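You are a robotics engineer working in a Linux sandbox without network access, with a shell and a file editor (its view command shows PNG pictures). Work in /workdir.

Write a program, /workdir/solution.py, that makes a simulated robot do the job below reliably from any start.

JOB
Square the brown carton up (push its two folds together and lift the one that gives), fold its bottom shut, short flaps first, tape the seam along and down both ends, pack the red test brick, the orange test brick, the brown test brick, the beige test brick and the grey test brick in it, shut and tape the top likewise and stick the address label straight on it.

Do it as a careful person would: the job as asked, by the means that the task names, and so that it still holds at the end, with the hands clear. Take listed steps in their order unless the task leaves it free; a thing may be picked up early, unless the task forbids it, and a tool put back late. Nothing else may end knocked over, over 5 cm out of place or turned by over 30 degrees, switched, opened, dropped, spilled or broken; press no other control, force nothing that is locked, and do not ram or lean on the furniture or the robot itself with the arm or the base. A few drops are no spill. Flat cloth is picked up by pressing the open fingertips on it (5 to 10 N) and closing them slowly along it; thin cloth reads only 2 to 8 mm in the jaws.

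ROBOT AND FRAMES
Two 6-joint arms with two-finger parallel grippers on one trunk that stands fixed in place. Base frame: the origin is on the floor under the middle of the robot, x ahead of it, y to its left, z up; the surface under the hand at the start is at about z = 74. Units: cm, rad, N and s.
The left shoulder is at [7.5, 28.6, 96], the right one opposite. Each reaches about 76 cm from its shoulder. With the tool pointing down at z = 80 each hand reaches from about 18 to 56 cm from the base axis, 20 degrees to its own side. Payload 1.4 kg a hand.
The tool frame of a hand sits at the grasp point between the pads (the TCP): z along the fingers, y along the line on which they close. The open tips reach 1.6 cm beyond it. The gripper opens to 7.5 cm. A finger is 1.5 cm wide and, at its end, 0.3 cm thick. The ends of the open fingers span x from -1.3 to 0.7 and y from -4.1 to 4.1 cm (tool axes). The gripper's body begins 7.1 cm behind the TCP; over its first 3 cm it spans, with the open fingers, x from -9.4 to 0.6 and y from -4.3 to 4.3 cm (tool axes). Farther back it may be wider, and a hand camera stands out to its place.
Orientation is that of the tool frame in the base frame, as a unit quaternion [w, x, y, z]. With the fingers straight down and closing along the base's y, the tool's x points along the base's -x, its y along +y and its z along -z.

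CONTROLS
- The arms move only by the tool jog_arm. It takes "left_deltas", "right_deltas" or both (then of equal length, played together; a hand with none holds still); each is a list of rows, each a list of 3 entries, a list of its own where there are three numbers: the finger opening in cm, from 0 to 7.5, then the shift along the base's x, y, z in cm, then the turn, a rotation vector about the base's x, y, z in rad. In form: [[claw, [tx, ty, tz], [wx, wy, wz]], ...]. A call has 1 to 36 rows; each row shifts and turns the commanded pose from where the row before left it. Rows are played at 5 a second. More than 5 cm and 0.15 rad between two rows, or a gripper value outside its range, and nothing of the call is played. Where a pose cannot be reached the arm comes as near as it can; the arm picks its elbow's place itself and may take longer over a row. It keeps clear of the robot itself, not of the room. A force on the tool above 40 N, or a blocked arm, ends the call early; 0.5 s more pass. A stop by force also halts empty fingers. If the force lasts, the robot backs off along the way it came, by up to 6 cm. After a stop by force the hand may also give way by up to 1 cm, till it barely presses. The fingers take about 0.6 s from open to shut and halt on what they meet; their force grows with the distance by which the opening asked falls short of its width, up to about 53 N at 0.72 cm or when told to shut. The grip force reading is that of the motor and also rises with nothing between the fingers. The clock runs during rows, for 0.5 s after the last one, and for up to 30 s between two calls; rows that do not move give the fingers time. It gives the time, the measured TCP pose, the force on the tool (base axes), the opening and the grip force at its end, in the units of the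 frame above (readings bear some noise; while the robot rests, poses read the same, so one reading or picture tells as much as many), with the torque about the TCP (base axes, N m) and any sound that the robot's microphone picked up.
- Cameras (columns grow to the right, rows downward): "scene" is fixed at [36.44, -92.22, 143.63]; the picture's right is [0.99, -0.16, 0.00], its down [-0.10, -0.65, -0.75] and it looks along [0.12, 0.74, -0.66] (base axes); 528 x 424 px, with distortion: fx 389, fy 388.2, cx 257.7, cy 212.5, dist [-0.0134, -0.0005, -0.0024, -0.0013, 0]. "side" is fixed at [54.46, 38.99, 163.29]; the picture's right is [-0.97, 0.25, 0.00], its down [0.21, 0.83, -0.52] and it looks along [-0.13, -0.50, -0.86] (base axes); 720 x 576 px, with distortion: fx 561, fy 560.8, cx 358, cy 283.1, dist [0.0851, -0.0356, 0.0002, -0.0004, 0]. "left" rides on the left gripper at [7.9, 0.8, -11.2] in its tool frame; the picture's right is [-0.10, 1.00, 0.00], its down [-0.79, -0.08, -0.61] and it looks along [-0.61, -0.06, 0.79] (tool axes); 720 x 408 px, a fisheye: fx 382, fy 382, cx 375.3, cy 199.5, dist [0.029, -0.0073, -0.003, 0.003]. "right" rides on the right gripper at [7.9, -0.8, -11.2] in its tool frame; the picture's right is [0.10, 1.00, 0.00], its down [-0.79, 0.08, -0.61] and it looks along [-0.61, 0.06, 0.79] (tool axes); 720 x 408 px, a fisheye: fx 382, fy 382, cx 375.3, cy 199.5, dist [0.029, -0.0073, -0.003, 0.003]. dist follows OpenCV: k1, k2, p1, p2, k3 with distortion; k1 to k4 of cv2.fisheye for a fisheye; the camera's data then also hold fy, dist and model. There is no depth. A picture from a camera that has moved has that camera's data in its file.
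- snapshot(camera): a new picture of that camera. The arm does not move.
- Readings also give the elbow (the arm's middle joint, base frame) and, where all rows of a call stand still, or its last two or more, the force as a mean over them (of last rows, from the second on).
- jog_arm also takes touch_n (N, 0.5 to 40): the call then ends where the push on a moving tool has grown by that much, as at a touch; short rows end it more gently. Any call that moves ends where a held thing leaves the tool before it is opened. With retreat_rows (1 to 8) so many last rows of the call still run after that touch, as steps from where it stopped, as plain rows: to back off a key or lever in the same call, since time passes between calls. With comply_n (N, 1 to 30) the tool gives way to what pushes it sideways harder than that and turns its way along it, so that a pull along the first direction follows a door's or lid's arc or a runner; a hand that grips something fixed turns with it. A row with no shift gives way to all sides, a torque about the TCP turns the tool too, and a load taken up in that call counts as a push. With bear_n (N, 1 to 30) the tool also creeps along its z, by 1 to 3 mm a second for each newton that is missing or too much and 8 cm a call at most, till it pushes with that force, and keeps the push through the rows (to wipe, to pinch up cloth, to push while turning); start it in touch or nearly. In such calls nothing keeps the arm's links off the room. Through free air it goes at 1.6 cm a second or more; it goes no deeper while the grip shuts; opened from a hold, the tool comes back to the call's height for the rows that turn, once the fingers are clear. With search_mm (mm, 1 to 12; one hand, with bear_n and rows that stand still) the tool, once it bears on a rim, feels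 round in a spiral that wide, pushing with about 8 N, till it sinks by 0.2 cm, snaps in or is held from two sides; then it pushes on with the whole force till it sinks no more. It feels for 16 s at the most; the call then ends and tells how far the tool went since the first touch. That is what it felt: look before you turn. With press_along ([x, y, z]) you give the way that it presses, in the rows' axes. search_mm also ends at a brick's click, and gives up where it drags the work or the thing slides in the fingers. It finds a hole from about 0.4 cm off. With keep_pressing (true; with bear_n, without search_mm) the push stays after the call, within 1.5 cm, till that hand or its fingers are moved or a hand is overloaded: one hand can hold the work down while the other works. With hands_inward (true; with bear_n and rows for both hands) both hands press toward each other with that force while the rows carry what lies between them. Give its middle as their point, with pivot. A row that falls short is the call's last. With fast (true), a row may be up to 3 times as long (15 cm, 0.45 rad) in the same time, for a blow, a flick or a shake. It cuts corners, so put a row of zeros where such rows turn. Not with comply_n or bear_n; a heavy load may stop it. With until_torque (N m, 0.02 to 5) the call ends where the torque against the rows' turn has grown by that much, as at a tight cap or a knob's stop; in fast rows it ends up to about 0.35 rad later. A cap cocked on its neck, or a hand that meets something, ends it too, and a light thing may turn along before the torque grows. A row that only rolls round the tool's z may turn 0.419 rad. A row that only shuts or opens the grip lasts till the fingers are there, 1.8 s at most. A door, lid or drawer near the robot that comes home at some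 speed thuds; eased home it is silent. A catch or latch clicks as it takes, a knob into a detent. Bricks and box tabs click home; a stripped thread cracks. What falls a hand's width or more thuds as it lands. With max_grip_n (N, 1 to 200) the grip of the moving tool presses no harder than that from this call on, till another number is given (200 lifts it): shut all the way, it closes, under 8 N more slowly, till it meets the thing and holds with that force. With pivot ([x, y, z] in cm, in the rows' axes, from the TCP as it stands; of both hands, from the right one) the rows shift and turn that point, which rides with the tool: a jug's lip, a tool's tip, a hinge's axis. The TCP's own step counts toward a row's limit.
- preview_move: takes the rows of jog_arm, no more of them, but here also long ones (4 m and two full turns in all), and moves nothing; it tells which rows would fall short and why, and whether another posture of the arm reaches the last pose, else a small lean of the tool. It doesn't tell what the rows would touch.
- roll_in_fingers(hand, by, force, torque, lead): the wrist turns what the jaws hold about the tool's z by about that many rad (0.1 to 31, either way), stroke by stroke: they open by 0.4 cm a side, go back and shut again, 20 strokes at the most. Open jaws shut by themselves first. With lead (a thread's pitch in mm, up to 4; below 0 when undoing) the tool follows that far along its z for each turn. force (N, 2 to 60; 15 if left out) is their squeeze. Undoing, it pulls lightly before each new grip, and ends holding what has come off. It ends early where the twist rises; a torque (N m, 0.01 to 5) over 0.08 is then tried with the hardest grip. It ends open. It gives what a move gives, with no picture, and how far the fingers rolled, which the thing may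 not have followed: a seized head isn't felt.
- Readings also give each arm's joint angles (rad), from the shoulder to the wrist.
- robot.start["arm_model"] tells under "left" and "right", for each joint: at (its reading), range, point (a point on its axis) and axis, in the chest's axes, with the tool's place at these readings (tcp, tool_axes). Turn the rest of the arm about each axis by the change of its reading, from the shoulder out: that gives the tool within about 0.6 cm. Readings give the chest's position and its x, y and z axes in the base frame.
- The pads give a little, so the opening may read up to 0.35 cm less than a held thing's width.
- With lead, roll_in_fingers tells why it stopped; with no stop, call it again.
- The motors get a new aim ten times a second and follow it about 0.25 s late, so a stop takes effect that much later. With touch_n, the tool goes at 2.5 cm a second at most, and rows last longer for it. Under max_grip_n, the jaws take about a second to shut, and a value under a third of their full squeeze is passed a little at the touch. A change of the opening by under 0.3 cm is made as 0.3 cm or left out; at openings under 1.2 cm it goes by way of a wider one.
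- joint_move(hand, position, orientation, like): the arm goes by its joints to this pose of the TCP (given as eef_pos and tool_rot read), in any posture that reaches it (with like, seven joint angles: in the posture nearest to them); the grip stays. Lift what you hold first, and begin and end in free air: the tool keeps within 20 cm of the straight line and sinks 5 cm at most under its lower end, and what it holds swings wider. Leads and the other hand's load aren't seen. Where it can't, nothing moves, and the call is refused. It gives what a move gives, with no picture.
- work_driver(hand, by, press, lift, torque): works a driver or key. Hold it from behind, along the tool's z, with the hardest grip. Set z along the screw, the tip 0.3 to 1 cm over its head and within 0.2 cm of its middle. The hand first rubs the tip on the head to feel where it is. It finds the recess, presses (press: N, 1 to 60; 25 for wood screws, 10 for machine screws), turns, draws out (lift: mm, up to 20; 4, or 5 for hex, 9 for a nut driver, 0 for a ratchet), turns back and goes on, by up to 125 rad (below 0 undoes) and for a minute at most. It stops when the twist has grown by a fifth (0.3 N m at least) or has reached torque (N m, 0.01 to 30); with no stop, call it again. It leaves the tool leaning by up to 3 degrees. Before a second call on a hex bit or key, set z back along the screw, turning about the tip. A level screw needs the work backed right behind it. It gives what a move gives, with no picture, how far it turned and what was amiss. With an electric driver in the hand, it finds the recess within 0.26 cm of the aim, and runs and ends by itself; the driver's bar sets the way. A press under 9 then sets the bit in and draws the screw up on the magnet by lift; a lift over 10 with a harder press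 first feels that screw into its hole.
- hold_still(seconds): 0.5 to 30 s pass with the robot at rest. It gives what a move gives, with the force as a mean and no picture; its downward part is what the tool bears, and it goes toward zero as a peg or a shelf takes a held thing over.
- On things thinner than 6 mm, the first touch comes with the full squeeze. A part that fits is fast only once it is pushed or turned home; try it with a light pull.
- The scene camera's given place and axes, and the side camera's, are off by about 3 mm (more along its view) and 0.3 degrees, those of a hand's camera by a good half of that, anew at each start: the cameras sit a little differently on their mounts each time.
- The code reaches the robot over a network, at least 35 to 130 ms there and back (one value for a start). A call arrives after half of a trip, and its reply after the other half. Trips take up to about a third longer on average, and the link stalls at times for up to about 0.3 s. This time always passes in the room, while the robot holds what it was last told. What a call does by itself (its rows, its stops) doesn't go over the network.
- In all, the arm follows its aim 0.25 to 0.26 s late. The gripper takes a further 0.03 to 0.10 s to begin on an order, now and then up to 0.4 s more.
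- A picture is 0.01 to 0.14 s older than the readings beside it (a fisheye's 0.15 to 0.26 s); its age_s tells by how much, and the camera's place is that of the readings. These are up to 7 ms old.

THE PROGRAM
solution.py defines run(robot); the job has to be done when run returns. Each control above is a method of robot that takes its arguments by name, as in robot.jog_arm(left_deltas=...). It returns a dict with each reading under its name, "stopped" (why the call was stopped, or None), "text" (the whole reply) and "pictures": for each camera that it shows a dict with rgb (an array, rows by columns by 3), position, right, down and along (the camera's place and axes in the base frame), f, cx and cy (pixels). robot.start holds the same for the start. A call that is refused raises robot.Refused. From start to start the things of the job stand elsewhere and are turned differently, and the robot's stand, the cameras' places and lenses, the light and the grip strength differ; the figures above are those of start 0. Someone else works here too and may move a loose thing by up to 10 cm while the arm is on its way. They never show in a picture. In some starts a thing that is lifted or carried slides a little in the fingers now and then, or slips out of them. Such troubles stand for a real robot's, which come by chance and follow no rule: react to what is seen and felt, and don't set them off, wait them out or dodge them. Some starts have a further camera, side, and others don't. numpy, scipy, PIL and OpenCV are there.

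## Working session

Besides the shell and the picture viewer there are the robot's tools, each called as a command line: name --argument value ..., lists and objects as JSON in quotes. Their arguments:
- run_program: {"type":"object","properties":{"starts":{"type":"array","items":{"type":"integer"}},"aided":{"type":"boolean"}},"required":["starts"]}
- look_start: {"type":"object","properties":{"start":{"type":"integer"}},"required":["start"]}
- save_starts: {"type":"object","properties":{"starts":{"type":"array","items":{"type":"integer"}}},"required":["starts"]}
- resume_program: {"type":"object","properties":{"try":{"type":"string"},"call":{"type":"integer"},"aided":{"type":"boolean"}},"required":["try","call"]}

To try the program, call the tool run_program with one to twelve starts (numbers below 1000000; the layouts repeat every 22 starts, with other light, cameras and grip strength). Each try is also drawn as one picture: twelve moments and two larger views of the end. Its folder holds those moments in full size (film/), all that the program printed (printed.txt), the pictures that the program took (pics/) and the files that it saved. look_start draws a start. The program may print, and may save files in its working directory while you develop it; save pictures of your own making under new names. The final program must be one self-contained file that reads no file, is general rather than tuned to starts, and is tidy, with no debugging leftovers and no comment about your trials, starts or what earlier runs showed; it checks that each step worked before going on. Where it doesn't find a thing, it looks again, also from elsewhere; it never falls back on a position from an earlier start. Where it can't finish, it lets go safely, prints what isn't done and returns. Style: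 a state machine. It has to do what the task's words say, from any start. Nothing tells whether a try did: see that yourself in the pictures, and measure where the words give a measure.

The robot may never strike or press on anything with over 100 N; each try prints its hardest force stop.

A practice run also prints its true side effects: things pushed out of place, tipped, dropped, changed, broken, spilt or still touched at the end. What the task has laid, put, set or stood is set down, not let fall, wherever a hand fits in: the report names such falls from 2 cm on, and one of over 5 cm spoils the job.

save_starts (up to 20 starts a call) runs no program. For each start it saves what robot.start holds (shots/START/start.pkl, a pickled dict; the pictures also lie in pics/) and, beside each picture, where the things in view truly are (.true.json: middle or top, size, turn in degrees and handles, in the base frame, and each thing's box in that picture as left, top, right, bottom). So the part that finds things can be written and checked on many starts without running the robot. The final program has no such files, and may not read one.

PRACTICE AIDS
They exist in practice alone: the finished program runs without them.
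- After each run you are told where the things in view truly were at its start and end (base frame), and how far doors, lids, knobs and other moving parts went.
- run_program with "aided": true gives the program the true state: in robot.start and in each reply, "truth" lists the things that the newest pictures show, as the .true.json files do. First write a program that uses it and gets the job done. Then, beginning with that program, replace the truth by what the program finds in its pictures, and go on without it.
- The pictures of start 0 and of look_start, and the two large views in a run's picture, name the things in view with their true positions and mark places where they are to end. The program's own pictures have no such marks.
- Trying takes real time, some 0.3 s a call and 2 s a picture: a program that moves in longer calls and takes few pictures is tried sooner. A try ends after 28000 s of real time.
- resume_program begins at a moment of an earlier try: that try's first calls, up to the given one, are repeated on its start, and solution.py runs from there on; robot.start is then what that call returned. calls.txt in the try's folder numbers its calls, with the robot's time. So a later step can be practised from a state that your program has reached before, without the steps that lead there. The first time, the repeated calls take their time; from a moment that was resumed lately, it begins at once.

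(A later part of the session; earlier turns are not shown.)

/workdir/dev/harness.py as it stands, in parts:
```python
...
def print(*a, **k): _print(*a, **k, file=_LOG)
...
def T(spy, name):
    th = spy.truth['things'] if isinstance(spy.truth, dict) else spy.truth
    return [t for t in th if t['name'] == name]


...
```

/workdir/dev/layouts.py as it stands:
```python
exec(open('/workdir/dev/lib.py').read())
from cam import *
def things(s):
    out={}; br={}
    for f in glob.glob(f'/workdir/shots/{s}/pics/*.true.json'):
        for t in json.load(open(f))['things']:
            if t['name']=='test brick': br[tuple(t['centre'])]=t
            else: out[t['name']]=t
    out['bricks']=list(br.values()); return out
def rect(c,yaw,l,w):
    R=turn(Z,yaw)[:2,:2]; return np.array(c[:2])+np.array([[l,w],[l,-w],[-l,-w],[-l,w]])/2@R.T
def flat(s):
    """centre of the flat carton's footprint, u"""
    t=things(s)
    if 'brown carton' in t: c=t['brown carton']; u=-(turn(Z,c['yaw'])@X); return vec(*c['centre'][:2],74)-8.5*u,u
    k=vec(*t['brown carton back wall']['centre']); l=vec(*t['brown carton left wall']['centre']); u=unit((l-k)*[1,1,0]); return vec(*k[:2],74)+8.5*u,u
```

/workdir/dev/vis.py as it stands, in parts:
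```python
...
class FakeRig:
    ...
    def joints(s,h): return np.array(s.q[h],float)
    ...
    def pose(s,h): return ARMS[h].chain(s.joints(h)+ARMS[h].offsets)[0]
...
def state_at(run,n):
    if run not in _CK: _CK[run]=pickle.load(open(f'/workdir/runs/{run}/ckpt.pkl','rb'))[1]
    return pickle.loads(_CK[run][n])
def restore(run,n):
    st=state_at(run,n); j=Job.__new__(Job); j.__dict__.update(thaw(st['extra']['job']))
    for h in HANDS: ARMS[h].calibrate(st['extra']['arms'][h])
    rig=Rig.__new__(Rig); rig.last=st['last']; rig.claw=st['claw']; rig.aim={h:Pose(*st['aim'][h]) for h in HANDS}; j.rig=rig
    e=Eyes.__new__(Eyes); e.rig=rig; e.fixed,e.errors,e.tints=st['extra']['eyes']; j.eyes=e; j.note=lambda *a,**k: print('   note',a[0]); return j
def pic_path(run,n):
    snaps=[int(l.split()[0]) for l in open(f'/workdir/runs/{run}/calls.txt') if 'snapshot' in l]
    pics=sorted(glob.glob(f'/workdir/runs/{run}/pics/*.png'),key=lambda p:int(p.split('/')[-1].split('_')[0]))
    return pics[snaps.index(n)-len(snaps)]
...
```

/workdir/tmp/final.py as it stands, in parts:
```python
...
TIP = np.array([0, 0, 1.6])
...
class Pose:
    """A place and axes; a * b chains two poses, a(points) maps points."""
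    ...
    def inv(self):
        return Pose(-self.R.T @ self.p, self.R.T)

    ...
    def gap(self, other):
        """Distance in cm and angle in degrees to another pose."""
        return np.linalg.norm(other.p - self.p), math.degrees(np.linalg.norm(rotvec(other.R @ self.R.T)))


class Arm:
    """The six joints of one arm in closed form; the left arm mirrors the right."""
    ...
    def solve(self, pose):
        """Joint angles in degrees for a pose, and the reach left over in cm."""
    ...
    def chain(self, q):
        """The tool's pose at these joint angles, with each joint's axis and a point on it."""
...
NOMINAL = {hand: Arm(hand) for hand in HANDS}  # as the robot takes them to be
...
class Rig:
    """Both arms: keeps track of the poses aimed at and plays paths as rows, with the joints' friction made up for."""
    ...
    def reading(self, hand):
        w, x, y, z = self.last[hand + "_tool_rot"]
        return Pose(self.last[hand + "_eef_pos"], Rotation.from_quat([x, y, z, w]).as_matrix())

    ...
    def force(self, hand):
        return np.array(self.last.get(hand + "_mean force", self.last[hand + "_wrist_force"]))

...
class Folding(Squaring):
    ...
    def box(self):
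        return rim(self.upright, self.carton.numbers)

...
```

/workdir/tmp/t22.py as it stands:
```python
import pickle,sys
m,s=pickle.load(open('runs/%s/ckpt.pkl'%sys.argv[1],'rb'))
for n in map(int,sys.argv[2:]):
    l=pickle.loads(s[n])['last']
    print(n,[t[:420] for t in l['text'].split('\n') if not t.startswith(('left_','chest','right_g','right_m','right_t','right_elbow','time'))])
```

```bash
cd /workdir && dev/ol 072_start189 250 | grep -v "^   cal"
```

```text
== survey t0 from #0 real 0
== clear_gun t26 from #20 real 74
   look [(22, 'right')] gun_shape True 56/71 [ 69.2 -59.1  15.1] moved [ 0.8  0.1 -0.5]
   look [(31, 'right')] gun_shape True 62/72 [ 40.9 -66.   20. ] moved [-0.1 -0.   0. ]
== slide_carton t70 from #31 real 113
   look [(34, 'right')] flat_shape True 73/74 [ 52.3 -15.4  -1.3] moved [ 0.3  0.  -0.1]
   TRUE #34 route 1.5 to [ 50.   -26.    -1.22] carton [51.4, -15.5, 74.2] yaw -92.0 tilt 0
   look [(38, 'right'), (39, 'scene')] flat_shape True 132/139 [ 49.8 -25.6   0.7] moved [-0.2  0.4  1.9]
== open_carton t87 from #39 real 133
   look [(44, 'left'), (45, 'right')] tube_shape True 155/155 [ 50.  -25.8   0.8   2.2] moved [ 0.2 -0.2  0.1]
   TRUE #50 th 2 carton [49.3, -24.7, 74.2] yaw -91.0 tilt 0
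   TRUE #51 th 10 carton [49.3, -24.6, 74.8] yaw -92.0 tilt 3
   TRUE #52 th 42 lw 41
   TRUE #52 closer 4.0 lw 41
   TRUE #53 th 77 lw 80
   TRUE #54 th 35 lw 32
== square t124 from #55 real 173
   look [(59, 'left'), (60, 'right')] tube_shape True 166/167 [ 50.5 -26.1   0.3  19.6] moved [ 0.5 -0.4 -0.6]
   TRUE #65 th 90 lw 95
   TRUE #68 over carton [50.9, -22.3, 74.2] yaw -90.0 tilt 0
   look [(70, 'left'), (71, 'scene')] tube_shape True 262/304 [ 51.4 -22.5   1.1  83.4] moved [0.9 3.6 0.9]
   TRUE #71 rest [ 51.44 -22.52   1.15  83.4 ] lw 82
== stand_up t159 from #71 real 212
   TRUE #71 way -1 -12 2 15 13 lw 82
   look [(74, 'left'), (75, 'scene')] tube_shape True 248/287 [ 51.5 -22.6   1.2  83.2] moved [ 0.1 -0.1  0. ]
   TRUE #77 pinched 0.28 kbf -8; lw 81; carton [49.4, -22.0, 74.9] yaw -90.0 tilt 5
   TRUE #79 stood kbf 15; lw 77; carton [37.0, -26.9, 87.6] yaw -63.0 tilt 90
   look [(86, 'scene'), (87, 'left'), (88, 'right')] (False,) True 299/343 [ 44.8 -25.   26.2  77.6   1.8   3.2   1.3  -1.8] moved [ 0.3  1.  -1.8]
   TRUE #88 inspected lw 76; carton [35.7, -27.6, 87.6] yaw -62.0 tilt 90
== stage_gun t195 from #88 real 253
== crease_flaps t195 from #88 real 253
   look [(92, 'scene'), (93, 'left'), (94, 'right')] (False,) True 267/306 [ 45.1 -25.5  28.   78.2   1.4  -3.5  -0.1  -1. ] moved [ 0.3 -0.5  1.9]
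   TRUE #96 pinched 0.28 carton [35.8, -28.3, 87.6] yaw -62.0 tilt 90
   TRUE #98 rolled kbf -8; rbf 46; carton [34.0, -31.3, 87.7] yaw -53.0 tilt 90
   TRUE #100 creased kbf -8; fbf -5; lbf 36; lw 80; rbf 46; carton [33.9, -31.3, 87.7] yaw -53.0 tilt 90
== short_flaps t227 from #103 real 295
   look [(107, 'scene'), (108, 'right'), (109, 'left')] (False,) True 275/332 [ 42.6 -27.4  35.6  82.9  -5.2  24.    0.5  25.6] moved [-1.9 -1.4  7.6]
   look [(113, 'scene'), (114, 'right'), (115, 'left')] (False,) True 277/334 [ 42.6 -27.5  35.7  82.7  -4.9  23.    0.2  25.5] moved [-0.  -0.1  0.1]
   TRUE #116 both lbf 84; lw 88; rbf 84; carton [35.0, -32.9, 87.6] yaw -55.0 tilt 90
   TRUE #118 right over lbf 85; lw 88; rbf 148; carton [35.1, -32.9, 87.6] yaw -55.0 tilt 90
   TRUE #123 left over lbf 152; ltf 4; lw 88; carton [33.6, -32.0, 87.3] yaw -55.0 tilt 87
   look [(129, 'scene'), (130, 'left'), (131, 'right')] (False,) True 302/336 [ 43.  -27.6  35.1  88.6  -4.5  62.   -0.3  60.3] moved [ 0.4 -0.1 -0.7]
   TRUE #131 inspected lbf 93; lw 88; carton [34.8, -32.1, 87.6] yaw -55.0 tilt 90
== long_flaps t295 from #131 real 379
   look [(134, 'scene'), (135, 'right'), (136, 'left')] (False,) True 237/311 [ 42.9 -27.6  35.3  88.3  -1.3  62.    0.2  59.2] moved [-0.1  0.1  0.3]
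   TRUE #138 pinched 0.28 kbf -4; lbf 92; lw 88; carton [34.9, -32.3, 87.9] yaw -55.0 tilt 91
   TRUE #141 follow [ 43.1 -27.5  36.1] tip [-2.4 -3.2  4.2] fbf 55; lbf 92; lw 88; carton [35.8, -32.6, 87.6] yaw -52.0 tilt 90
   TRUE #142 follow [ 43.2 -27.3  36.1] tip [-2.4 -3.3  0.3] ftf 4; lbf 92; lw 89; carton [35.1, -32.9, 87.6] yaw -55.0 tilt 90
   TRUE #143 far 72 kbf 77; lbf 92; lw 90; carton [35.0, -32.9, 87.6] yaw -55.0 tilt 90
   TRUE #145 opened kbf 47; ftf 6; lbf 92; lw 90; carton [34.9, -33.1, 87.6] yaw -54.0 tilt 90
#151 t336 jog l p[ 38.6 -22.4  96.3] F[-1.  2.  5.] w4.03 stopped in row 5 (left hand): the arm was blocked (hand on something outside); the commanded pose is now the measured one
   TRUE #152 pressed lbf 92; lw 92; carton [35.2, -33.0, 87.6] yaw -52.0 tilt 89
   look [(155, 'scene'), (156, 'left'), (157, 'right')] (False,) True 177/303 [ 42.1 -27.2  37.4  92.5  81.8  91.2  90.9  75.9] moved [-1.1  0.1  1.3]
long_flaps: the long flaps are not shut
== seek_carton t348 from #159 real 455
   look [(167, 'scene'), (168, 'left'), (169, 'right')] (False,) True 248/298 [ 42.1 -26.3  37.9  90.6  54.   91.2  53.8  74.8] moved [-0.   1.   0.6]
== long_flaps t362 from #169 real 477
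   look [(174, 'scene'), (175, 'right'), (176, 'left')] (False,) True 313/377 [ 42.2 -26.3  38.1  90.   53.   91.2  53.3  79. ] moved [ 0.  -0.1  0.2]
   TRUE #178 pinched 0.00 kbf 53; fbf 53; lbf 92; lw 88; carton [36.5, -34.2, 87.6] yaw -53.0 tilt 90
long_flaps: the far flap is not in the fingers
== seek_carton t378 from #180 real 496
   look [(186, 'scene'), (187, 'left'), (188, 'right')] (False,) True 266/293 [ 44.4 -29.3  37.8  88.6  53.5  91.2  53.8  77.3] moved [ 2.3 -3.  -0.3]
== long_flaps t387 from #188 real 509
   look [(191, 'scene'), (192, 'right'), (193, 'left')] (False,) True 313/369 [ 44.4 -29.3  37.6  88.6  53.6  91.2  52.8  76.2] moved [-0.  -0.  -0.2]
   TRUE #195 pinched 0.28 kbf 55; fbf 50; lw 88; carton [37.4, -35.6, 87.6] yaw -52.0 tilt 90
long_flaps: the carton had to be drawn back to the work place
== seek_carton t406 from #200 real 532
   look [(206, 'scene'), (207, 'left'), (208, 'right')] (False,) True 269/322 [ 44.5 -27.9  28.   88.5  53.3  45.7  50.7  69.4] moved [ 0.  -1.9 -0. ]
== long_flaps t415 from #208 real 545
   look [(212, 'scene'), (213, 'right'), (214, 'left')] (False,) True 267/310 [ 44.5 -28.   28.1  88.5  53.5  51.3  50.2  71.2] moved [-0.1 -0.1  0.1]
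   TRUE #216 pinched 0.28 kbf 54; fbf 49; lw 88; carton [36.1, -32.9, 87.7] yaw -61.0 tilt 90
   TRUE #219 follow [ 44.5 -28.   28.1] tip [-4.3 -2.4  2. ] kbf 54; fbf 70; lw 88; carton [36.1, -32.9, 87.6] yaw -61.0 tilt 90
   TRUE #220 follow [ 44.7 -27.9  28.4] tip [-4.1 -2.4  0.2] kbf 54; lw 88; carton [36.3, -32.8, 87.6] yaw -61.0 tilt 90
   TRUE #221 far 72 kbf 77; lw 88; carton [36.6, -32.6, 87.6] yaw -61.0 tilt 90
   TRUE #223 opened kbf 57; ftf -3; lw 88; carton [36.6, -32.6, 87.6] yaw -61.0 tilt 90
   TRUE #230 pressed lw 88; carton [36.7, -32.5, 87.6] yaw -61.0 tilt 90
   look [(233, 'scene'), (234, 'left'), (235, 'right')] (False,) True 259/306 [ 44.9 -28.7  30.1  89.   89.5  90.   90.   70.1] moved [ 0.2 -0.9  1.7]
== tape t459 from #235 real 600
   look [(239, 'right')] gun_shape True 58/64 [ 40.7 -66.3  20. ] moved [-0.2 -0.3  0. ]
   TRUE #249 gun fit [-0.07 -0.01  0.05 -0.1   0.89  0.18] 29/74 lw 88; carton [36.0, -32.1, 87.6] yaw -61.0 tilt 88; pe gun [56.1, -50.9, 107.2] yaw 121.0 tilt 90
   look [(247, 'scene'), (248, 'left'), (249, 'right')] (False,) True 157/192 [ 44.7 -28.2  28.7  86.8  88.9  90.   92.4  75.5] moved [-0.2  0.5 -1.4]
   #250 roll [-15.6  -5.8 107. ] -> [ -0.2 -16.2  -6.5] rips 0 true [ -0.7 -17.   -6.8] h 107 axis [0.01 0.  ] F [-0. -0. -1.] box [-0.8  0.8] 0 left [0.6 7.3 0.6]
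   #251 roll [-13.6  -5.8 107. ] -> [ -0.2 -13.6  -6.7] rips 0 true [ -0.9 -14.6  -7.2] h 106 axis [-0.  0.] F [ 1. -5. -5.] box [-0.8  0.4] 0 left [0.5 7.  0.7]
   #252 roll [-13.6  -5.8 107. ] -> [ -0.5 -13.   -6.5] rips 0 true [ -1.2 -14.3  -7. ] h 107 axis [-0.01  0.01] F [-1. -1. -5.] box [-0.8  0.4] 0 left [0.5 7.  0.7]
   #253 roll [-13.6  -0.3 107. ] -> [ -0.7 -13.3  -1.5] rips 1 true [ -1.4 -14.2  -2. ] h 106 axis [-0.02  0.02] F [-1. -2. -8.] box [-0.9 -0. ] 0 left [0.5 7.  0.6]
   #254 roll [-13.6  -0.3 105. ] -> [ -0.6 -14.   -1.3] rips 1 true [ -0.7 -14.6  -1.8] h 105 axis [-0.01  0.01] F [ 1. -7. -3.] box [-1.   0.3] -1 left [0.5 7.4 0.8]
   #255 roll [-11.2   2.2  88. ] -> [  0.2 -13.    1.8] rips 1 true [ -0.  -13.7   1.7] h 85 axis [ 0.01 -0.  ] F [ 3. -6. -0.] box [-1.   0.3] -1 left [0.5 7.4 0.8]
   #256 roll [-11.2   1.4  86. ] -> [ -2.3 -13.2  -3.3] rips 1 true [ -2.  -14.2  -3.4] h 85 axis [0.03 0.1 ] F [-0. -2. -2.] box [-1.2  0.4] -2 left [0.6 7.4 0.8]
tape: the roller missed the top
== tape t510 from #256 real 680
   TRUE #256 travel right 0.6 via 1 lw 88; carton [35.3, -31.7, 87.7] yaw -63.0 tilt 88; pe gun [50.5, -43.9, 103.6] yaw -117.0 tilt 85
   TRUE #261 gun fit [-0.1  -0.02 -0.22  0.37  0.02  0.02] 36/75 lw 88; carton [35.3, -31.7, 87.7] yaw -63.0 tilt 88; pe gun [54.9, -49.6, 108.3] yaw 107.0 tilt 91
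   look [(259, 'scene'), (260, 'left'), (261, 'right')] (False,) True 141/199 [ 44.2 -28.1  27.   87.3  88.3  90.   91.9  73.4] moved [-0.1 -0.7 -1.7]
   #262 roll [-15.6  -5.8 107. ] -> [ -0.1 -15.7  -5.7] rips 1 true [ -0.5 -16.9  -6.1] h 105 axis [ 0.   -0.01] F [-1.  3. -2.] box [-0.9  0.8] -0 left [0.6 7.4 0.8]
   #263 roll [-13.6  -5.8 107. ] -> [ -0.1 -13.4  -5.8] rips 1 true [ -0.8 -14.3  -6.3] h 105 axis [-0.01 -0.  ] F [ 1. -5. -4.] box [-0.8  0.4] -0 left [0.5 7.1 0.7]
   #264 roll [-13.6  -5.8 107. ] -> [ -0.3 -12.9  -5.7] rips 1 true [ -0.8 -14.2  -6.1] h 105 axis [-0.02 -0.01] F [-0. -8. -2.] box [-0.8  0.4] -0 left [0.5 7.1 0.7]
   #265 roll [-13.6  -0.3 107. ] -> [ -0.5 -12.8  -0.4] rips 3 true [ -1.1 -14.2  -1. ] h 103 axis [-0.03 -0.  ] F [-1. -3. -9.] box [-0.7  0. ] -0 left [0.4 7.1 0.6]
   #266 roll [-13.6  -0.3 105. ] -> [ -0.3 -14.1  -0.4] rips 3 true [ -0.8 -14.   -0.8] h 102 axis [ 0.01 -0.  ] F [  3. -10.  -1.] box [-0.9 -0.6] -0 left [0.5 7.3 0.7]
   #267 roll [-11.2   2.2  88. ] -> [  0.2 -11.3   2.7] rips 3 true [ -0.2 -11.1   2.4] h 86 axis [ 0.   -0.01] F [ 3. -7.  0.] box [-0.9 -0.6] -0 left [0.5 7.3 0.7]
   #268 roll [-11.2   1.4  86. ] -> [  0.2 -11.8   1.4] rips 4 true [ -0.1 -11.3   1.5] h 82 axis [ 0. -0.] F [-0. -0.  6.] box [-0.8 -1.1] -0 left [0.6 7.6 0.8]
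   #269 roll [-3.   1.4 80. ] -> [-0.  -3.   1.4] rips 6 true [-0.1 -2.7  1.6] h 77 axis [0.01 0.  ] F [ 1. -3.  4.] box [-0.8 -1.1] -0 left [0.8 7.7 0.8]
   #274 roll [11.4  1.4 42. ] -> [-0.  13.9 -0.9] rips 13 true [ 1.1 14.2 -0.6] h 44 axis [0.02 0.01] F [-2. -2. -0.] box [-1.1 -0.6] -0 left [ 6.1 10.5  0.5]
   #275 roll [14.2 -0.8 40. ] -> [-0.1 14.7 -1.2] rips 13 true [ 1.  15.1 -0.9] h 38 axis [ 0.03 -0.  ] F [-1. -0. -0.] box [-1.1 -0.6] -0 left [ 6.1 10.5  0.5]
   #276 roll [13.6 -0.8 40. ] -> [-0.8 12.9 -1. ] rips 13 true [ 0.4 13.4 -0.7] h 37 axis [0.07 0.  ] F [ 3.  5. -3.] box [-1.  -0.4] 1 left [ 6.1 10.5  0.5]
   #277 roll [13.6 -5.8 40. ] -> [-3.1  8.9 -3.7] rips 14 true [-1.2 14.9 -3.2] h 41 axis [0.76 0.03] F [-1.  4.  3.] box [ 7.5 -1.4] 41 left [ 5.7 10.8  0.3]
tape: the carton slid away under the roller
== seek_carton t575 from #277 real 789
   TRUE #279 travel right -0.2 via 1 lw 88; carton [47.6, -32.6, 87.6] yaw -25.0 tilt 90; pe gun [33.8, -11.5, 100.3] yaw -73.0 tilt 88
   look [(287, 'right')] gun_shape True 57/64 [ 40.1 -66.3  20.4] moved [-0.6  0.   0.3]
   look [(291, 'scene'), (292, 'left'), (293, 'right')] (False,) True 292/353 [ 59.5 -31.4  89.5  87.9  74.8  90.   93.   83. ] moved [13.9 -0.3 62.5]
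== tape t610 from #293 real 838
   look [(296, 'scene'), (297, 'left')] (False,) True 158/176 [ 59.3 -31.2  89.1  87.9  85.1  90.   84.3  82.9] moved [-0.2  0.2 -0.4]
   look [(302, 'right')] gun_shape True 56/63 [ 40.1 -66.5  20. ] moved [-0.1 -0.2 -0.4]
   TRUE #305 travel right -2.6 via 1 lw 88; carton [57.3, -39.9, 87.9] yaw -3.0 tilt 90; pe gun [35.4, -67.9, 79.7] yaw 20.0 tilt 1
   TRUE #312 gun fit [ 0.18 -0.07 -0.02  0.17  0.48 -1.03] 62/87 lw 88; carton [57.5, -39.6, 87.6] yaw -4.0 tilt 90; pe gun [80.9, -34.3, 115.4] yaw -7.0 tilt 119
   look [(310, 'scene'), (311, 'left'), (312, 'right')] (False,) True 168/220 [ 59.1 -30.7  86.8  88.2  93.1  86.4  89.4  83.2] moved [-0.2  0.4 -2.3]
   #313 roll [-15.6  -5.8 107. ] -> [  2.4 -29.   10.2] rips 14 true [  1.5 -29.4   9.7] h 52 axis [ 0.67 -0.48] F [-0. 11. -3.] box [-0.3  1. ] -1 left [0.2 7.8 1.7]
tape: the taping was stopped
== tape t657 from #313 real 926
   TRUE #313 travel right -2.8 via 0 lw 88; carton [57.5, -39.6, 87.6] yaw -4.0 tilt 90; pe gun [80.9, -34.3, 115.3] yaw -7.0 tilt 119
tape: the right arm did not get through
== END tape #314
Gave up at tape. Not done: shutting and taping the bottom, packing the red brick, packing the orange brick, packing the brown brick, packing the beige brick, packing the grey brick, shutting and taping the top, sticking the label on, putting the tape
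```

```bash
cd /workdir && dev/ol 072_start197 250 | grep -v "^   cal"
```

```text
== survey t0 from #0 real 0
== clear_gun t30 from #20 real 75
   look [(22, 'right')] gun_shape True 64/75 [ 54.9 -53.  -12.8] moved [-0.5 -0.3 -0.5]
   look [(31, 'right')] gun_shape True 66/74 [ 42.7 -60.2  30.8] moved [-0.3 -0.2  0.8]
== slide_carton t72 from #31 real 111
   look [(34, 'right')] flat_shape True 73/75 [43.7 -8.7 16.1] moved [ 0.1 -0.3  0.2]
   TRUE #34 route 1.5 to [ 46.   -14.    15.83] carton [44.0, -8.7, 74.2] yaw -74.0 tilt 0
   look [(38, 'right'), (39, 'scene')] flat_shape True 198/207 [ 45.7 -13.2  17.1] moved [-0.3  0.8  1.2]
== open_carton t90 from #39 real 132
   look [(43, 'left'), (44, 'right')] tube_shape True 155/158 [ 45.7 -13.4  17.1   2.2] moved [ 0.  -0.2  0. ]
   TRUE #49 th 2 carton [46.1, -12.6, 74.2] yaw -73.0 tilt 0
   TRUE #50 th 10 carton [46.0, -12.5, 74.7] yaw -74.0 tilt 3
   TRUE #51 th 42 lw 41
   TRUE #51 closer 4.1 lw 41
   TRUE #52 th 77 lw 79
   TRUE #53 th 35 lw 32
== square t127 from #54 real 168
   look [(57, 'left'), (58, 'right')] tube_shape True 170/171 [ 45.8 -12.7  16.5  19.9] moved [ 0.1  0.7 -0.6]
   TRUE #63 th 90 lw 96
   TRUE #66 over carton [46.1, -9.0, 74.2] yaw -74.0 tilt 0
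   look [(68, 'left'), (69, 'scene')] tube_shape True 202/217 [45.7 -8.9 15.1 82.6] moved [-0.1  3.8 -1.4]
   TRUE #69 rest [45.72 -8.9  15.13 82.65] lw 83
== stand_up t164 from #69 real 207
   TRUE #69 way -1 0 2 22 6 lw 83
   look [(72, 'left'), (73, 'scene')] tube_shape True 257/274 [45.7 -8.9 15.3 82.2] moved [-0.   0.   0.1]
   TRUE #75 pinched 0.28 kbf -12; lw 80; carton [44.6, -8.8, 75.0] yaw -75.0 tilt 6
   TRUE #77 stood kbf 16; lw 80; carton [37.9, -27.7, 87.6] yaw -62.0 tilt 90
   look [(84, 'scene'), (85, 'left'), (86, 'right')] (False,) True 445/477 [ 44.8 -25.2  27.4  80.9   4.7   2.4   0.4  -1.5] moved [ 0.3  0.8 -0.6]
   TRUE #86 inspected kbf 3; lw 80; carton [36.8, -28.3, 87.6] yaw -62.0 tilt 90
== stage_gun t202 from #86 real 252
== crease_flaps t202 from #86 real 252
   look [(91, 'scene'), (92, 'left'), (93, 'right')] (False,) True 300/327 [ 44.8 -25.2  27.3  80.8   3.   -0.3  -0.1  -1.8] moved [ 0.   0.  -0.1]
   TRUE #95 pinched 0.24 kbf 3; lw 80; carton [36.8, -28.5, 87.7] yaw -62.0 tilt 90
   TRUE #97 rolled carton [36.1, -27.7, 89.2] yaw -50.0 tilt 92
   TRUE #99 creased kbf -3; lbf 40; lw 84; rbf 46; carton [37.2, -30.1, 89.6] yaw -67.0 tilt 95
== short_flaps t236 from #102 real 292
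   look [(107, 'scene'), (108, 'right'), (109, 'left')] (False,) True 198/258 [ 42.6 -28.8  26.6  86.3  -1.4  22.5  -1.5  22.4] moved [-1.9 -2.8 -1.4]
   look [(113, 'scene'), (114, 'right'), (115, 'left')] (False,) True 241/306 [ 42.6 -28.9  26.3  86.6  -1.6  22.7  -0.3  23.8] moved [-0.  -0.1 -0.3]
   TRUE #116 both lbf 79; lw 88; rbf 80; carton [35.6, -32.4, 87.6] yaw -65.0 tilt 90
   TRUE #118 right over lbf 82; lw 88; rbf 149; carton [35.7, -32.4, 87.6] yaw -65.0 tilt 90
   TRUE #123 left over lbf 157; lw 88; carton [35.5, -32.3, 87.6] yaw -65.0 tilt 90
   look [(129, 'scene'), (130, 'left'), (131, 'right')] (False,) True 440/471 [ 43.2 -28.8  24.   88.4  -1.3  97.9  -1.4  89.8] moved [ 0.7  0.  -2.3]
   TRUE #131 inspected lbf 95; lw 88; carton [35.5, -32.4, 87.6] yaw -65.0 tilt 90
== long_flaps t307 from #131 real 378
   look [(135, 'scene'), (136, 'right'), (137, 'left')] (False,) True 350/378 [ 43.2 -28.8  24.1  88.3  -1.2  98.5  -1.4  90.1] moved [-0.  0.  0.]
   TRUE #139 pinched 0.24 lbf 95; lw 88; carton [35.7, -32.3, 87.9] yaw -65.0 tilt 91
   TRUE #142 follow [ 43.3 -28.9  24.5] tip [-2.5 -3.3  3.8] fbf 55; lbf 95; lw 88; carton [36.6, -32.7, 87.6] yaw -63.0 tilt 90
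   TRUE #143 follow [ 43.5 -28.8  24.8] tip [-2.5 -3.4  0.3] lbf 95; lw 89; carton [36.1, -32.9, 87.6] yaw -65.0 tilt 90
   TRUE #144 far 72 kbf 77; lbf 95; lw 89; rbf 92; carton [36.0, -32.9, 87.6] yaw -64.0 tilt 90
   TRUE #146 opened kbf 48; lbf 95; lw 89; rbf 92; carton [36.0, -32.9, 87.6] yaw -64.0 tilt 90
   TRUE #153 pressed lbf 95; lw 89; rbf 92; carton [36.0, -32.9, 87.6] yaw -64.0 tilt 90
   look [(156, 'scene'), (157, 'left'), (158, 'right')] (False,) True 302/322 [ 43.3 -29.   25.2  89.5  89.9  94.9  90.   90. ] moved [-0.2 -0.2  0.4]
== tape t355 from #158 real 447
   look [(161, 'right')] gun_shape True 56/61 [ 42.7 -60.2  31. ] moved [-0.   0.   0.3]
   TRUE #171 gun fit [ 0.26 -0.1  -0.37 -1.03 -0.42  0.73] 40/83 lbf 95; lw 89; rbf 92; carton [36.0, -32.9, 87.7] yaw -64.0 tilt 90; pe gun [54.0, -51.1, 107.9] yaw 108.0 tilt 91
   look [(169, 'scene'), (170, 'left'), (171, 'right')] (False,) True 168/172 [ 43.4 -29.   25.1  89.   90.   92.6  90.4  90. ] moved [ 0.1 -0.  -0.1]
   #172 roll [-15.6  -5.8 107. ] -> [ -0.1 -15.6  -6.2] rips 0 true [  0.1 -15.7  -6.5] h 107 axis [ 0.01 -0.02] F [-0.  1. -3.] box [ 0.4 -0.2] 1 left [0.  7.9 1. ]
   #173 roll [-13.6  -5.8 107. ] -> [ -0.2 -13.7  -6.3] rips 0 true [ -0.1 -14.1  -6.6] h 106 axis [-0.   -0.02] F [-1. -1. -6.] box [ 0.4 -0.2] 1 left [-0.3  7.7  1. ]
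   #174 roll [-13.6  -5.8 107. ] -> [ -0.4 -13.1  -6.1] rips 0 true [ -0.7 -14.1  -6.7] h 106 axis [-0.01 -0.  ] F [-1. -4. -4.] box [ 0.4 -0.2] 1 left [-0.3  7.7  0.9]
#175 t396 jog r p[ 53.8 -48.5 109.3] F[-1. -1. -9.] w2.17 heard: rip, rip
   #175 roll [-13.6  -0.3 107. ] -> [ -0.5 -13.6  -0.9] rips 2 true [ -0.8 -14.2  -1.4] h 105 axis [-0.01 -0.  ] F [-1. -1. -9.] box [ 0.4 -0.7] 1 left [-0.3  7.7  0.9]
   #176 roll [-13.6  -0.3 105. ] -> [ -0.4 -14.1  -0.8] rips 2 true [ -0.5 -14.2  -1.2] h 104 axis [ 0.01 -0.02] F [ 2. -9. -1.] box [ 0.3 -0.5] 1 left [0.1 7.9 1.1]
   #177 roll [-11.2   2.2  88. ] -> [  0.1 -11.3   2.2] rips 2 true [ -0.2 -11.4   1.9] h 88 axis [ 0.01 -0.02] F [ 3. -7.  0.] box [ 0.3 -0.5] 1 left [0.1 7.9 1. ]
#178 t406 jog r p[ 50.  -40.5 113.3] F[-4. -0.  5.] w2.17 heard: rip
   #178 roll [-11.2   1.4  86. ] -> [  0.2 -11.5   1.5] rips 3 true [  0.1 -11.6   1.5] h 85 axis [ 0.01 -0.03] F [-3.  1.  5.] box [ 0.4 -0.4] 1 left [0.1 7.8 1. ]
#179 t411 jog r p[ 45.9 -31.6 113.3] F[ 3. -4.  7.] w2.17 heard: rip, rip, rip
   #179 roll [-3.   1.4 80. ] -> [ 0.5 -3.8  1.6] rips 6 true [ 0.3 -3.9  1.6] h 79 axis [ 0.01 -0.03] F [ 2. -5.  7.] box [ 0.4 -0.4] 1 left [0.1 7.9 1. ]
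#183 t425 jog r p[ 39.7 -18.9 111.9] F[3. 2. 6.] w2.17 heard: rip, rip, rip, rip
#184 t430 jog r p[ 34.9  -8.1 108.6] F[-0. -5.  3.] w2.17 heard: rip, rip, rip
   #184 roll [11.4  1.4 42. ] -> [-0.3 10.5  1.4] rips 13 true [-0.4 10.   1.6] h 40 axis [ 0.03 -0.01] F [-2. -4.  3.] box [ 0.4 -0.4] 1 left [5.4 9.4 0.8]
   #185 roll [14.2 -0.8 40. ] -> [-0.1 14.7 -1.6] rips 13 true [-0.  14.3 -1.5] h 40 axis [ 0.01 -0.02] F [-1. -0. -1.] box [ 0.4 -0.4] 1 left [5.4 9.4 0.8]
   #186 roll [13.6 -0.8 40. ] -> [-0.6 13.4 -1.4] rips 13 true [-0.6 13.3 -1.5] h 40 axis [ 0.03 -0.02] F [ 2.  5. -4.] box [ 0.4 -0.4] 1 left [5.3 9.5 0.9]
#187 t441 jog r p[ 33.8  -5.8 100.7] F[-3.  5. -1.] w2.17 heard: rip, rip
   #187 roll [13.6 -5.8 40. ] -> [-0.7 13.  -6.4] rips 15 true [-0.3 13.3 -6.7] h 41 axis [ 0.05 -0.02] F [-0.  6. -1.] box [ 0.4 -0.4] 1 left [5.4 9.6 0.9]
#188 t443 jog r p[ 35.1  -8.4 103.7] F[-1.  4. -6.] w2.17 heard: snap
   #188 roll [13.6 -5.8 50. ] -> [ 0.4 13.9 -5.5] rips 15 true [ 0.7 13.3 -5.7] h 51 axis [ 0.03 -0.06] F [ 1.  5. -6.] box [0.4 0.1] 1 left [5.4 9.6 0.9]
   TRUE #188 cut? Counter({'rip': 15, 'snap': 1}) lbf 95; lw 89; carton [35.9, -32.7, 87.6] yaw -64.0 tilt 90; pe gun [35.7, -12.5, 100.9] yaw -62.0 tilt 93
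   #189 roll [14.  -5.8 45. ] -> [-0.1 14.7 -6.8] rips 15 true [-0.2 13.8 -7. ] h 46 axis [ 0.03 -0.01] F [-3. -4. -4.] box [0.4 0.2] 1 left [5.3 9.5 0.9]
   #192 roll [19.5 -4.8 70. ] -> [ 0.2 20.2 -5.1] rips 15 true [-3.1 20.5 -5.4] h 72 axis [-0.07 -0.03] F [ 2. -0. -7.] box [ 1.9 -1.2] -4 left [17.2 47.3  6.7]
   #193 roll [19.5  9.  65. ] -> [ 0.1 20.2  8.2] rips 15 true [-3.5 20.5  7.9] h 67 axis [-0.07 -0.02] F [ -2.  -3. -10.] box [ 1.9 -1.2] -4 left [17.2 47.3  6.7]
   TRUE #193 rips Counter({'rip': 15, 'snap': 1}) lbf 95; lw 89; rbf 92; carton [37.5, -32.5, 87.6] yaw -69.0 tilt 90; pe gun [34.3, -10.7, 115.4] yaw -62.0 tilt 91
tape: the tape has not taken everywhere
== tape t457 from #194 real 604
   TRUE #194 travel left -5.4 via 0 lbf 95; lw 89; rbf 92; carton [37.5, -32.5, 87.6] yaw -69.0 tilt 90; pe gun [34.3, -10.7, 115.4] yaw -62.0 tilt 91
#195 t461 jog l p[ 44.9 -13.2  98.7] F[-7.  6. -3.] w3.99 left hand out of reach, approached as far as the arm can: row 14 (row 14: the arm would meet the other arm; short by 1.4 cm and 0.017 rad)
tape: the left arm did not get through
== tape t461 from #195 real 608
   TRUE #195 travel left -5.4 via 0 lbf 95; lw 89; rbf 92; carton [37.5, -32.5, 87.6] yaw -69.0 tilt 90; pe gun [34.3, -10.7, 115.5] yaw -62.0 tilt 91
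#196 t462 jog l p[ 44.9 -13.2  98.7] F[-7.  6. -3.] w3.99 left hand out of reach, approached as far as the arm can: row 1 (row 1: the arm would meet the other arm; short by 1.8 cm and 0.017 rad)
tape: the left arm did not get through
== tape t465 from #198 real 613
   TRUE #198 travel left -5.4 via 0 lbf 95; lw 89; rbf 92; carton [37.5, -32.5, 87.6] yaw -69.0 tilt 90; pe gun [34.3, -10.7, 115.5] yaw -62.0 tilt 91
#199 t467 jog l p[ 44.2 -12.  102.7] F[1. 1. 3.] w3.99 left hand out of reach, approached as far as the arm can: row 3 (row 3: the arm would meet the other arm; short by 1.6 cm and 0.017 rad)
tape: the left arm did not get through
== tape t470 from #201 real 619
   TRUE #201 travel left -5.4 via 0 lbf 95; lw 89; rbf 92; carton [37.5, -32.5, 87.6] yaw -69.0 tilt 90; pe gun [34.3, -10.6, 115.5] yaw -62.0 tilt 91
#202 t472 jog l p[ 44.2 -12.  103.4] F[ 3. -2.  4.] w3.99 left hand out of reach, approached as far as the arm can: row 4 (row 4: the arm would meet the other arm; short by 1.2 cm and 0.0 rad)
tape: the left arm did not get through
== tape t475 from #204 real 625
   TRUE #204 travel left -5.4 via 0 lbf 95; lw 89; rbf 92; carton [37.5, -32.5, 87.6] yaw -69.0 tilt 90; pe gun [34.3, -10.6, 115.5] yaw -62.0 tilt 91
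#205 t477 jog l p[ 44.  -12.1 104.5] F[-6.  5. -3.] w3.99 left hand out of reach, approached as far as the arm can: row 4 (row 4: the arm would meet the other arm; short by 0.4 cm and 0.0 rad)
tape: the left arm did not get through
#207 t480 jog l p[ 45.8  -5.2 109.4] F[-2.  2. -1.] w3.99 left hand out of reach, approached as far as the arm can: row 3 (row 3: the arm can't take that pose from this posture; short by 1.1 cm and 0.017 rad)
== tape t480 from #207 real 631
   TRUE #207 travel left -5.4 via 0 lbf 95; lw 89; rbf 92; carton [37.5, -32.5, 87.6] yaw -69.0 tilt 90; pe gun [34.3, -10.6, 115.6] yaw -62.0 tilt 91
#208 t481 jog l p[ 44.3 -12.2 102.9] F[-9.  9. -6.] w3.99 left hand out of reach, approached as far as the arm can: row 4 (row 4: the arm would meet the other arm; short by 0.6 cm and 0.0 rad)
tape: the left arm did not get through
#210 t485 jog l p[ 46.   -4.8 108.5] F[-1. -0. -2.] w3.99 left hand out of reach, approached as far as the arm can: row 4 (row 4: the arm can't take that pose from this posture; short by 0.9 cm and 0.0 rad)
== END tape #210
Gave up at tape. Not done: shutting and taping the bottom, packing the red brick, packing the orange brick, packing the brown brick, packing the beige brick, packing the grey brick, shutting and taping the top, sticking the label on, putting the tape
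```

```bash
cd /workdir; cat tmp/t44.py
```

```text
exec(open('/workdir/dev/vis.py').read())
j,r=dry_job(0)
for up in (False,True):
  j.upright=up; j.carton=Thing(partial(open_shape,up) if 'open_shape' in globals() else j.carton.shape,(44.5,-26,28,90,90,90,90,90))
  A=ARMS['left']
  def N(R,pt,ratio):
    pose=j.box*tip(R,pt); f=j.box.R@vec(0,ratio,-1)
    g=pose.gap(A.lean(pose,f*8))[0]
    return 8*8.6/g
  for name,R,pt in (('42',heading(-90,42),(0,6,0)),('42u9',heading(-90,42),(0,9.5,0)),('55',heading(-90,55),(0,10,0)),('60',heading(-90,60),(0,10.5,0)),('20',heading(-90,20),(0,9,0)),('0',heading(-90,0),(0,9,0)),('-15',heading(-90,-15),(0,9,0.8)),('-30',heading(-90,-30),(0,9.5,1.6)),('hold',heading(-130,10)@turn(Z,-40),(5.5,9,.4))):
    pose=j.box*tip(R,pt)
    print(up,name,'margin %.0f'%ease('left',pose),'N',[round(N(R,pt,q),1) for q in (0.3,0,-0.25,-0.5,-0.8)],'low %.1f'%(arm_balls('left',pose,4)[:,2]-arm_balls('left',pose,4)[:,3]).min())
```

```bash
cd /workdir && cat >> dev/vis.py <<'E'

def spring_force(run,n,hand,at=None):
    """force at the fingertips from the joints' deflection, in the carton's frame"""
    j=restore(run,n); st=state_at(run,n); arm=NOMINAL[hand]; q=j.rig.joints(hand); cmd=arm.solve(Pose(*st['sent'][hand]))[0]-Rig.SAG
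    tool,axes,pts=arm.chain(q); p=tool(TIP) if at is None else (tool*j.gun_grip.inv()).p; J=np.cross(axes,p-pts); dq=cmd-q
    w=1/(Rig.FRICTION*Arm.SPRINGS); F=np.linalg.lstsq(J*w[:,None],dq*Arm.SPRINGS*w,rcond=None)[0]
    return j.box.R.T@F, dq, Pose(*st['sent'][hand]).gap(j.rig.reading(hand)), j.box.R.T@j.rig.force(hand), j.box.inv()(j.rig.pose(hand)(TIP))
E
cat > tmp/t48.py <<'E'
exec(open('/workdir/dev/vis.py').read())
for run,ns in (('072_start181',(181,182,183,201,202,203)),('072_start189',(149,150,151,152,251,252,253,273,274,275,276,277)),('072_start197',(152,153,173,174,175,184,186,187)),('071_start154',(509,510,531,532,542,544,545))):
    print(run)
    for n in ns:
        F,dq,g,R,p=spring_force(run,n,'left'); j=restore(run,n)
        txt=''
        if j.gun_grip: F2,dq2,g2,R2,_=spring_force(run,n,'right',1); txt='right %s'%F2.round(1)
        print(' ',n,'F',F.round(1),'read',R.round(0),'dq',dq.round(1),'gap',np.round(g,1),'tip',p.round(1),txt)
E
python3 tmp/t48.py; python3 tmp/t22.py 072_start189 151; python3 tmp/t22.py 071_start154 510
```

```text
072_start181
  181 F [ 0.2  7.1 -3. ] read [-0. -3.  9.] dq [-0.1  5.   0.3 10.9 -0.5  0.1] gap [ 9.1 15.6] tip [0.2 5.5 1.3] 
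  182 F [ 0.1  5.9 -1.3] read [ -1. -11.   8.] dq [ 0.1  3.   0.3  8.1 -0.   0.4] gap [ 5.7 10.6] tip [0.3 8.2 1.5] 
  183 F [ 0.1  5.1 -3.4] read [0. 4. 7.] dq [ 0.1  4.8  0.5  9.3 -0.1  0.3] gap [ 8.1 13.9] tip [0.2 8.5 1.3] 
  201 F [ 0.1  5.3 -3.3] read [0. 3. 8.] dq [ 0.1  4.8  0.5  9.4 -0.1  0.3] gap [ 8.1 13.9] tip [0.7 8.4 1.3] right [ 2.5 -0.9  3.3]
  202 F [ 0.3  0.3 -8.3] read [ 0.  1. 10.] dq [-0.1  4.9  2.2  8.9  0.1  0. ] gap [ 9.4 15.3] tip [0.7 6.9 1.4] right [3.9 2.  2.3]
  203 F [ 0.4  1.4 -7.4] read [-0. -0. 10.] dq [-0.1  4.8  2.   9.3  0.1  0. ] gap [ 9.4 15.4] tip [0.7 1.3 1.2] right [5.2 3.3 2. ]
072_start189
  149 F [-0.2  7.9  0.8] read [ 1. 10.  6.] dq [-0.1  4.7 -1.   8.8 -1.1  0.2] gap [ 6.3 11.9] tip [0.1 5.9 1. ] 
  150 F [-0.1  5.2 -4.5] read [-0.  3.  9.] dq [-0.5  5.4  0.7 10.8 -1.6 -0.1] gap [ 8.9 16.2] tip [0.2 6.  0.9] 
  151 F [ 0.  -2.3 -2.9] read [0. 2. 5.] dq [-0.1 -0.3  1.1 -0.2 -0.1 -0.1] gap [0. 0.] tip [0.3 5.2 2.2] 
  152 F [ 0.2  0.1 -9.1] read [1. 7. 4.] dq [-0.1  2.2  2.9  6.4  0.1  0.5] gap [ 5.7 10.8] tip [-0.1  8.3  0.7] 
  251 F [ 0.2  1.1 -6.4] read [-1. 11. 11.] dq [ 0.1  7.3  0.4  6.9  0.8 -0.1] gap [ 9.1 13.9] tip [-0.4  7.4  0.7] right [5.2 2.5 0.9]
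  252 F [ 0.2  1.1 -6.4] read [-1. 10. 12.] dq [ 0.1  7.3  0.4  6.9  0.8 -0.1] gap [ 9.1 13.9] tip [-0.4  6.8  0.7] right [7.  6.5 0.6]
  253 F [ 0.3  0.2 -7.1] read [-1.  9. 13.] dq [ 0.1  7.3  0.6  6.2  0.8 -0.1] gap [ 9.  13.5] tip [-0.4  6.7  0.6] right [6.5 6.2 3.1]
  273 F [  0.3  -0.6 -12.9] read [-1.  1. 14.] dq [-0.1  5.7  2.4  7.6  6.5 -1.8] gap [ 8.8 14.9] tip [5.5 9.3 0.6] right [ 4.2 -2.7 -7.5]
  274 F [  0.6  -2.3 -12.9] read [-2.  3. 14.] dq [-0.1  5.7  2.3  5.9  8.1 -2. ] gap [ 8.6 14. ] tip [5.  9.9 0.5] right [ 5.4 -3.9 -0.2]
  275 F [  0.6  -2.3 -12.9] read [-2.  3. 14.] dq [-0.1  5.7  2.3  5.9  8.1 -2. ] gap [ 8.6 14. ] tip [5.  9.9 0.5] right [ 3.8 -1.9  4.1]
  276 F [  0.3   1.9 -13. ] read [-3.  1. 13.] dq [-0.3  5.7  3.   7.8  5.5 -1.7] gap [ 8.8 15.5] tip [ 5.  10.2  0.5] right [ 3.5 -4.   3.6]
  277 F [  0.4   0.9 -12.2] read [-2.  0. 13.] dq [-0.3  5.6  3.1  6.1  6.  -1.7] gap [ 8.6 14.1] tip [ 4.7 15.2  0.3] right [ 2.6 -4.8  1.3]
072_start197
  152 F [-0.4  8.6 -0.3] read [-1.  2.  2.] dq [-0.2  3.1  0.2 11.   1.   0. ] gap [ 6.5 13.6] tip [0.1 7.5 1.1] 
  153 F [-0.4  9.2 -0.6] read [ 1. -5.  8.] dq [-0.3  4.2  0.  12.1  1.   0. ] gap [ 7.8 15.8] tip [0.  7.5 1. ] 
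  173 F [-0.2 -1.9 -9.7] read [-0.  3. 12.] dq [ 0.1  5.8  2.1  5.9  0.2 -0. ] gap [ 8.6 13.1] tip [-0.1  7.4  1. ] right [3.5 2.3 3. ]
  174 F [-0.2 -1.7 -9.5] read [ 0. -0. 14.] dq [ 0.2  5.8  1.9  5.9  0.2 -0. ] gap [ 8.6 13. ] tip [-0.   7.   0.9] right [4.9 6.6 2.8]
  175 F [-0.2 -1.7 -9.5] read [ 0.  0. 14.] dq [ 0.2  5.8  1.9  5.9  0.3 -0. ] gap [ 8.6 13. ] tip [-0.1  7.   0.9] right [4.9 6.3 5.1]
  184 F [  0.2   0.5 -11.8] read [ 0. -1. 13.] dq [-0.2  5.1  3.6  6.2  5.3 -1.6] gap [ 8.9 14. ] tip [5.6 9.  0.8] right [-2.6  3.8 -0.1]
  186 F [ -0.2   4.3 -12.3] read [-1. -3. 12.] dq [-0.4  4.7  4.4  8.   3.1 -0.8] gap [ 8.8 16.3] tip [5.6 9.2 0.9] right [ 3.1 -4.   3.9]
  187 F [ -0.2   4.3 -12.3] read [-2. -3. 12.] dq [-0.4  4.7  4.4  8.   3.1 -0.8] gap [ 8.8 16.1] tip [5.6 9.8 0.9] right [ 2.5 -6.5  4. ]
071_start154
  509 F [-0.9  8.8  0.6] read [-2.  5.  8.] dq [-0.4  5.5 -0.6 10.6  0.2 -0.6] gap [ 8.4 14.9] tip [-0.1  6.1  1.2] 
  510 F [ 0.2 -1.8 -3.1] read [-1.  5.  6.] dq [ 0.1 -0.2  1.  -0.2  0.1  0. ] gap [0. 0.] tip [0.1 5.8 2.2] 
  531 F [ -0.5  -8.3 -20.7] read [-1.  7. 16.] dq [ 0.3  5.3  5.1  0.7 -0.7  0.4] gap [ 8.7 10.6] tip [-0.1  7.4  1. ] right [4.4 2.8 1.3]
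  532 F [ -0.5  -8.3 -20.7] read [-1.  8. 16.] dq [ 0.3  5.3  5.1  0.7 -0.7  0.4] gap [ 8.7 10.6] tip [-0.1  6.7  1. ] right [7.1 8.1 0.2]
  542 F [-0.1 -3.8 -9.6] read [-0. -0. 15.] dq [ 0.2  4.9  7.  -3.2  8.5  4.4] gap [ 9.  14.9] tip [5.6 9.8 1. ] right [-2.4  3.1 -0.6]
  544 F [-0.4  0.1 -8.4] read [-2. -4. 14.] dq [-0.2  4.3  8.6 -2.8  6.   6.5] gap [ 8.8 16.8] tip [5.5 9.9 1. ] right [ 0.8 -2.2  6.4]
  545 F [-0.4  0.1 -8.4] read [-1. -4. 14.] dq [-0.2  4.3  8.6 -2.8  6.   6.5] gap [ 8.8 16.8] tip [ 5.5 10.7  1. ] right [ 1.1 -6.7  5.4]
151 ['right_eef_pos: [42.41, -31.92, 94.64]', 'right_wrist_force: [-0.2, -0.1, 1.2]', 'right_joint angles: [-0.173, 0.068, 0.0, 1.941, 0.7, 1.098, -0.955]', "left joints allow a turn about the tool's z of: [2.094, -2.094]", 'stops so far: 1', 'stopped in row 5 (left hand): the arm was blocked (hand on something outside); the commanded pose is now the measured one']
510 ['right_eef_pos: [45.42, -28.81, 86.44]', 'right_wrist_force: [-0.6, 0.5, 1.1]', 'right_joint angles: [-0.077, 0.258, 0.0, 2.082, 0.288, 1.152, -0.691]', "left joints allow a turn about the tool's z of: [1.92, -2.269]", 'stops so far: 2', 'stopped in row 5 (left hand): the arm was blocked (hand on something outside); the commanded pose is now the measured one']
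```

```bash
cd /workdir && ls runs/072_start197/film runs/072_start189/film; ls runs/072_start197/pics | tail -4; python3 - <<'E'
exec(open('/workdir/dev/vis.py').read())
print(pic_path('072_start197',194), pic_path('072_start189',291),pic_path('072_start189',292),pic_path('072_start189',293),pic_path('071_start154',552),pic_path('071_start154',566))
E
```

```text
runs/072_start189/film:
00_0s.png
01_25s.png
02_93s.png
03_133s.png
04_195s.png
05_257s.png
06_361s.png
07_424s.png
08_488s.png
09_545s.png
10_620s.png
11_658s.png

runs/072_start197/film:
00_0s.png
01_15s.png
02_30s.png
03_90s.png
04_119s.png
05_155s.png
06_182s.png
07_226s.png
08_268s.png
09_353s.png
10_406s.png
11_485s.png
199_right.json
199_right.png
225_left.json
225_left.png
/workdir/runs/072_start197/pics/225_left.png /workdir/runs/072_start189/pics/325_scene.png /workdir/runs/072_start189/pics/326_left.png /workdir/runs/072_start189/pics/327_right.png /workdir/runs/071_start154/pics/609_left.png /workdir/runs/071_start154/pics/623_left.png
```

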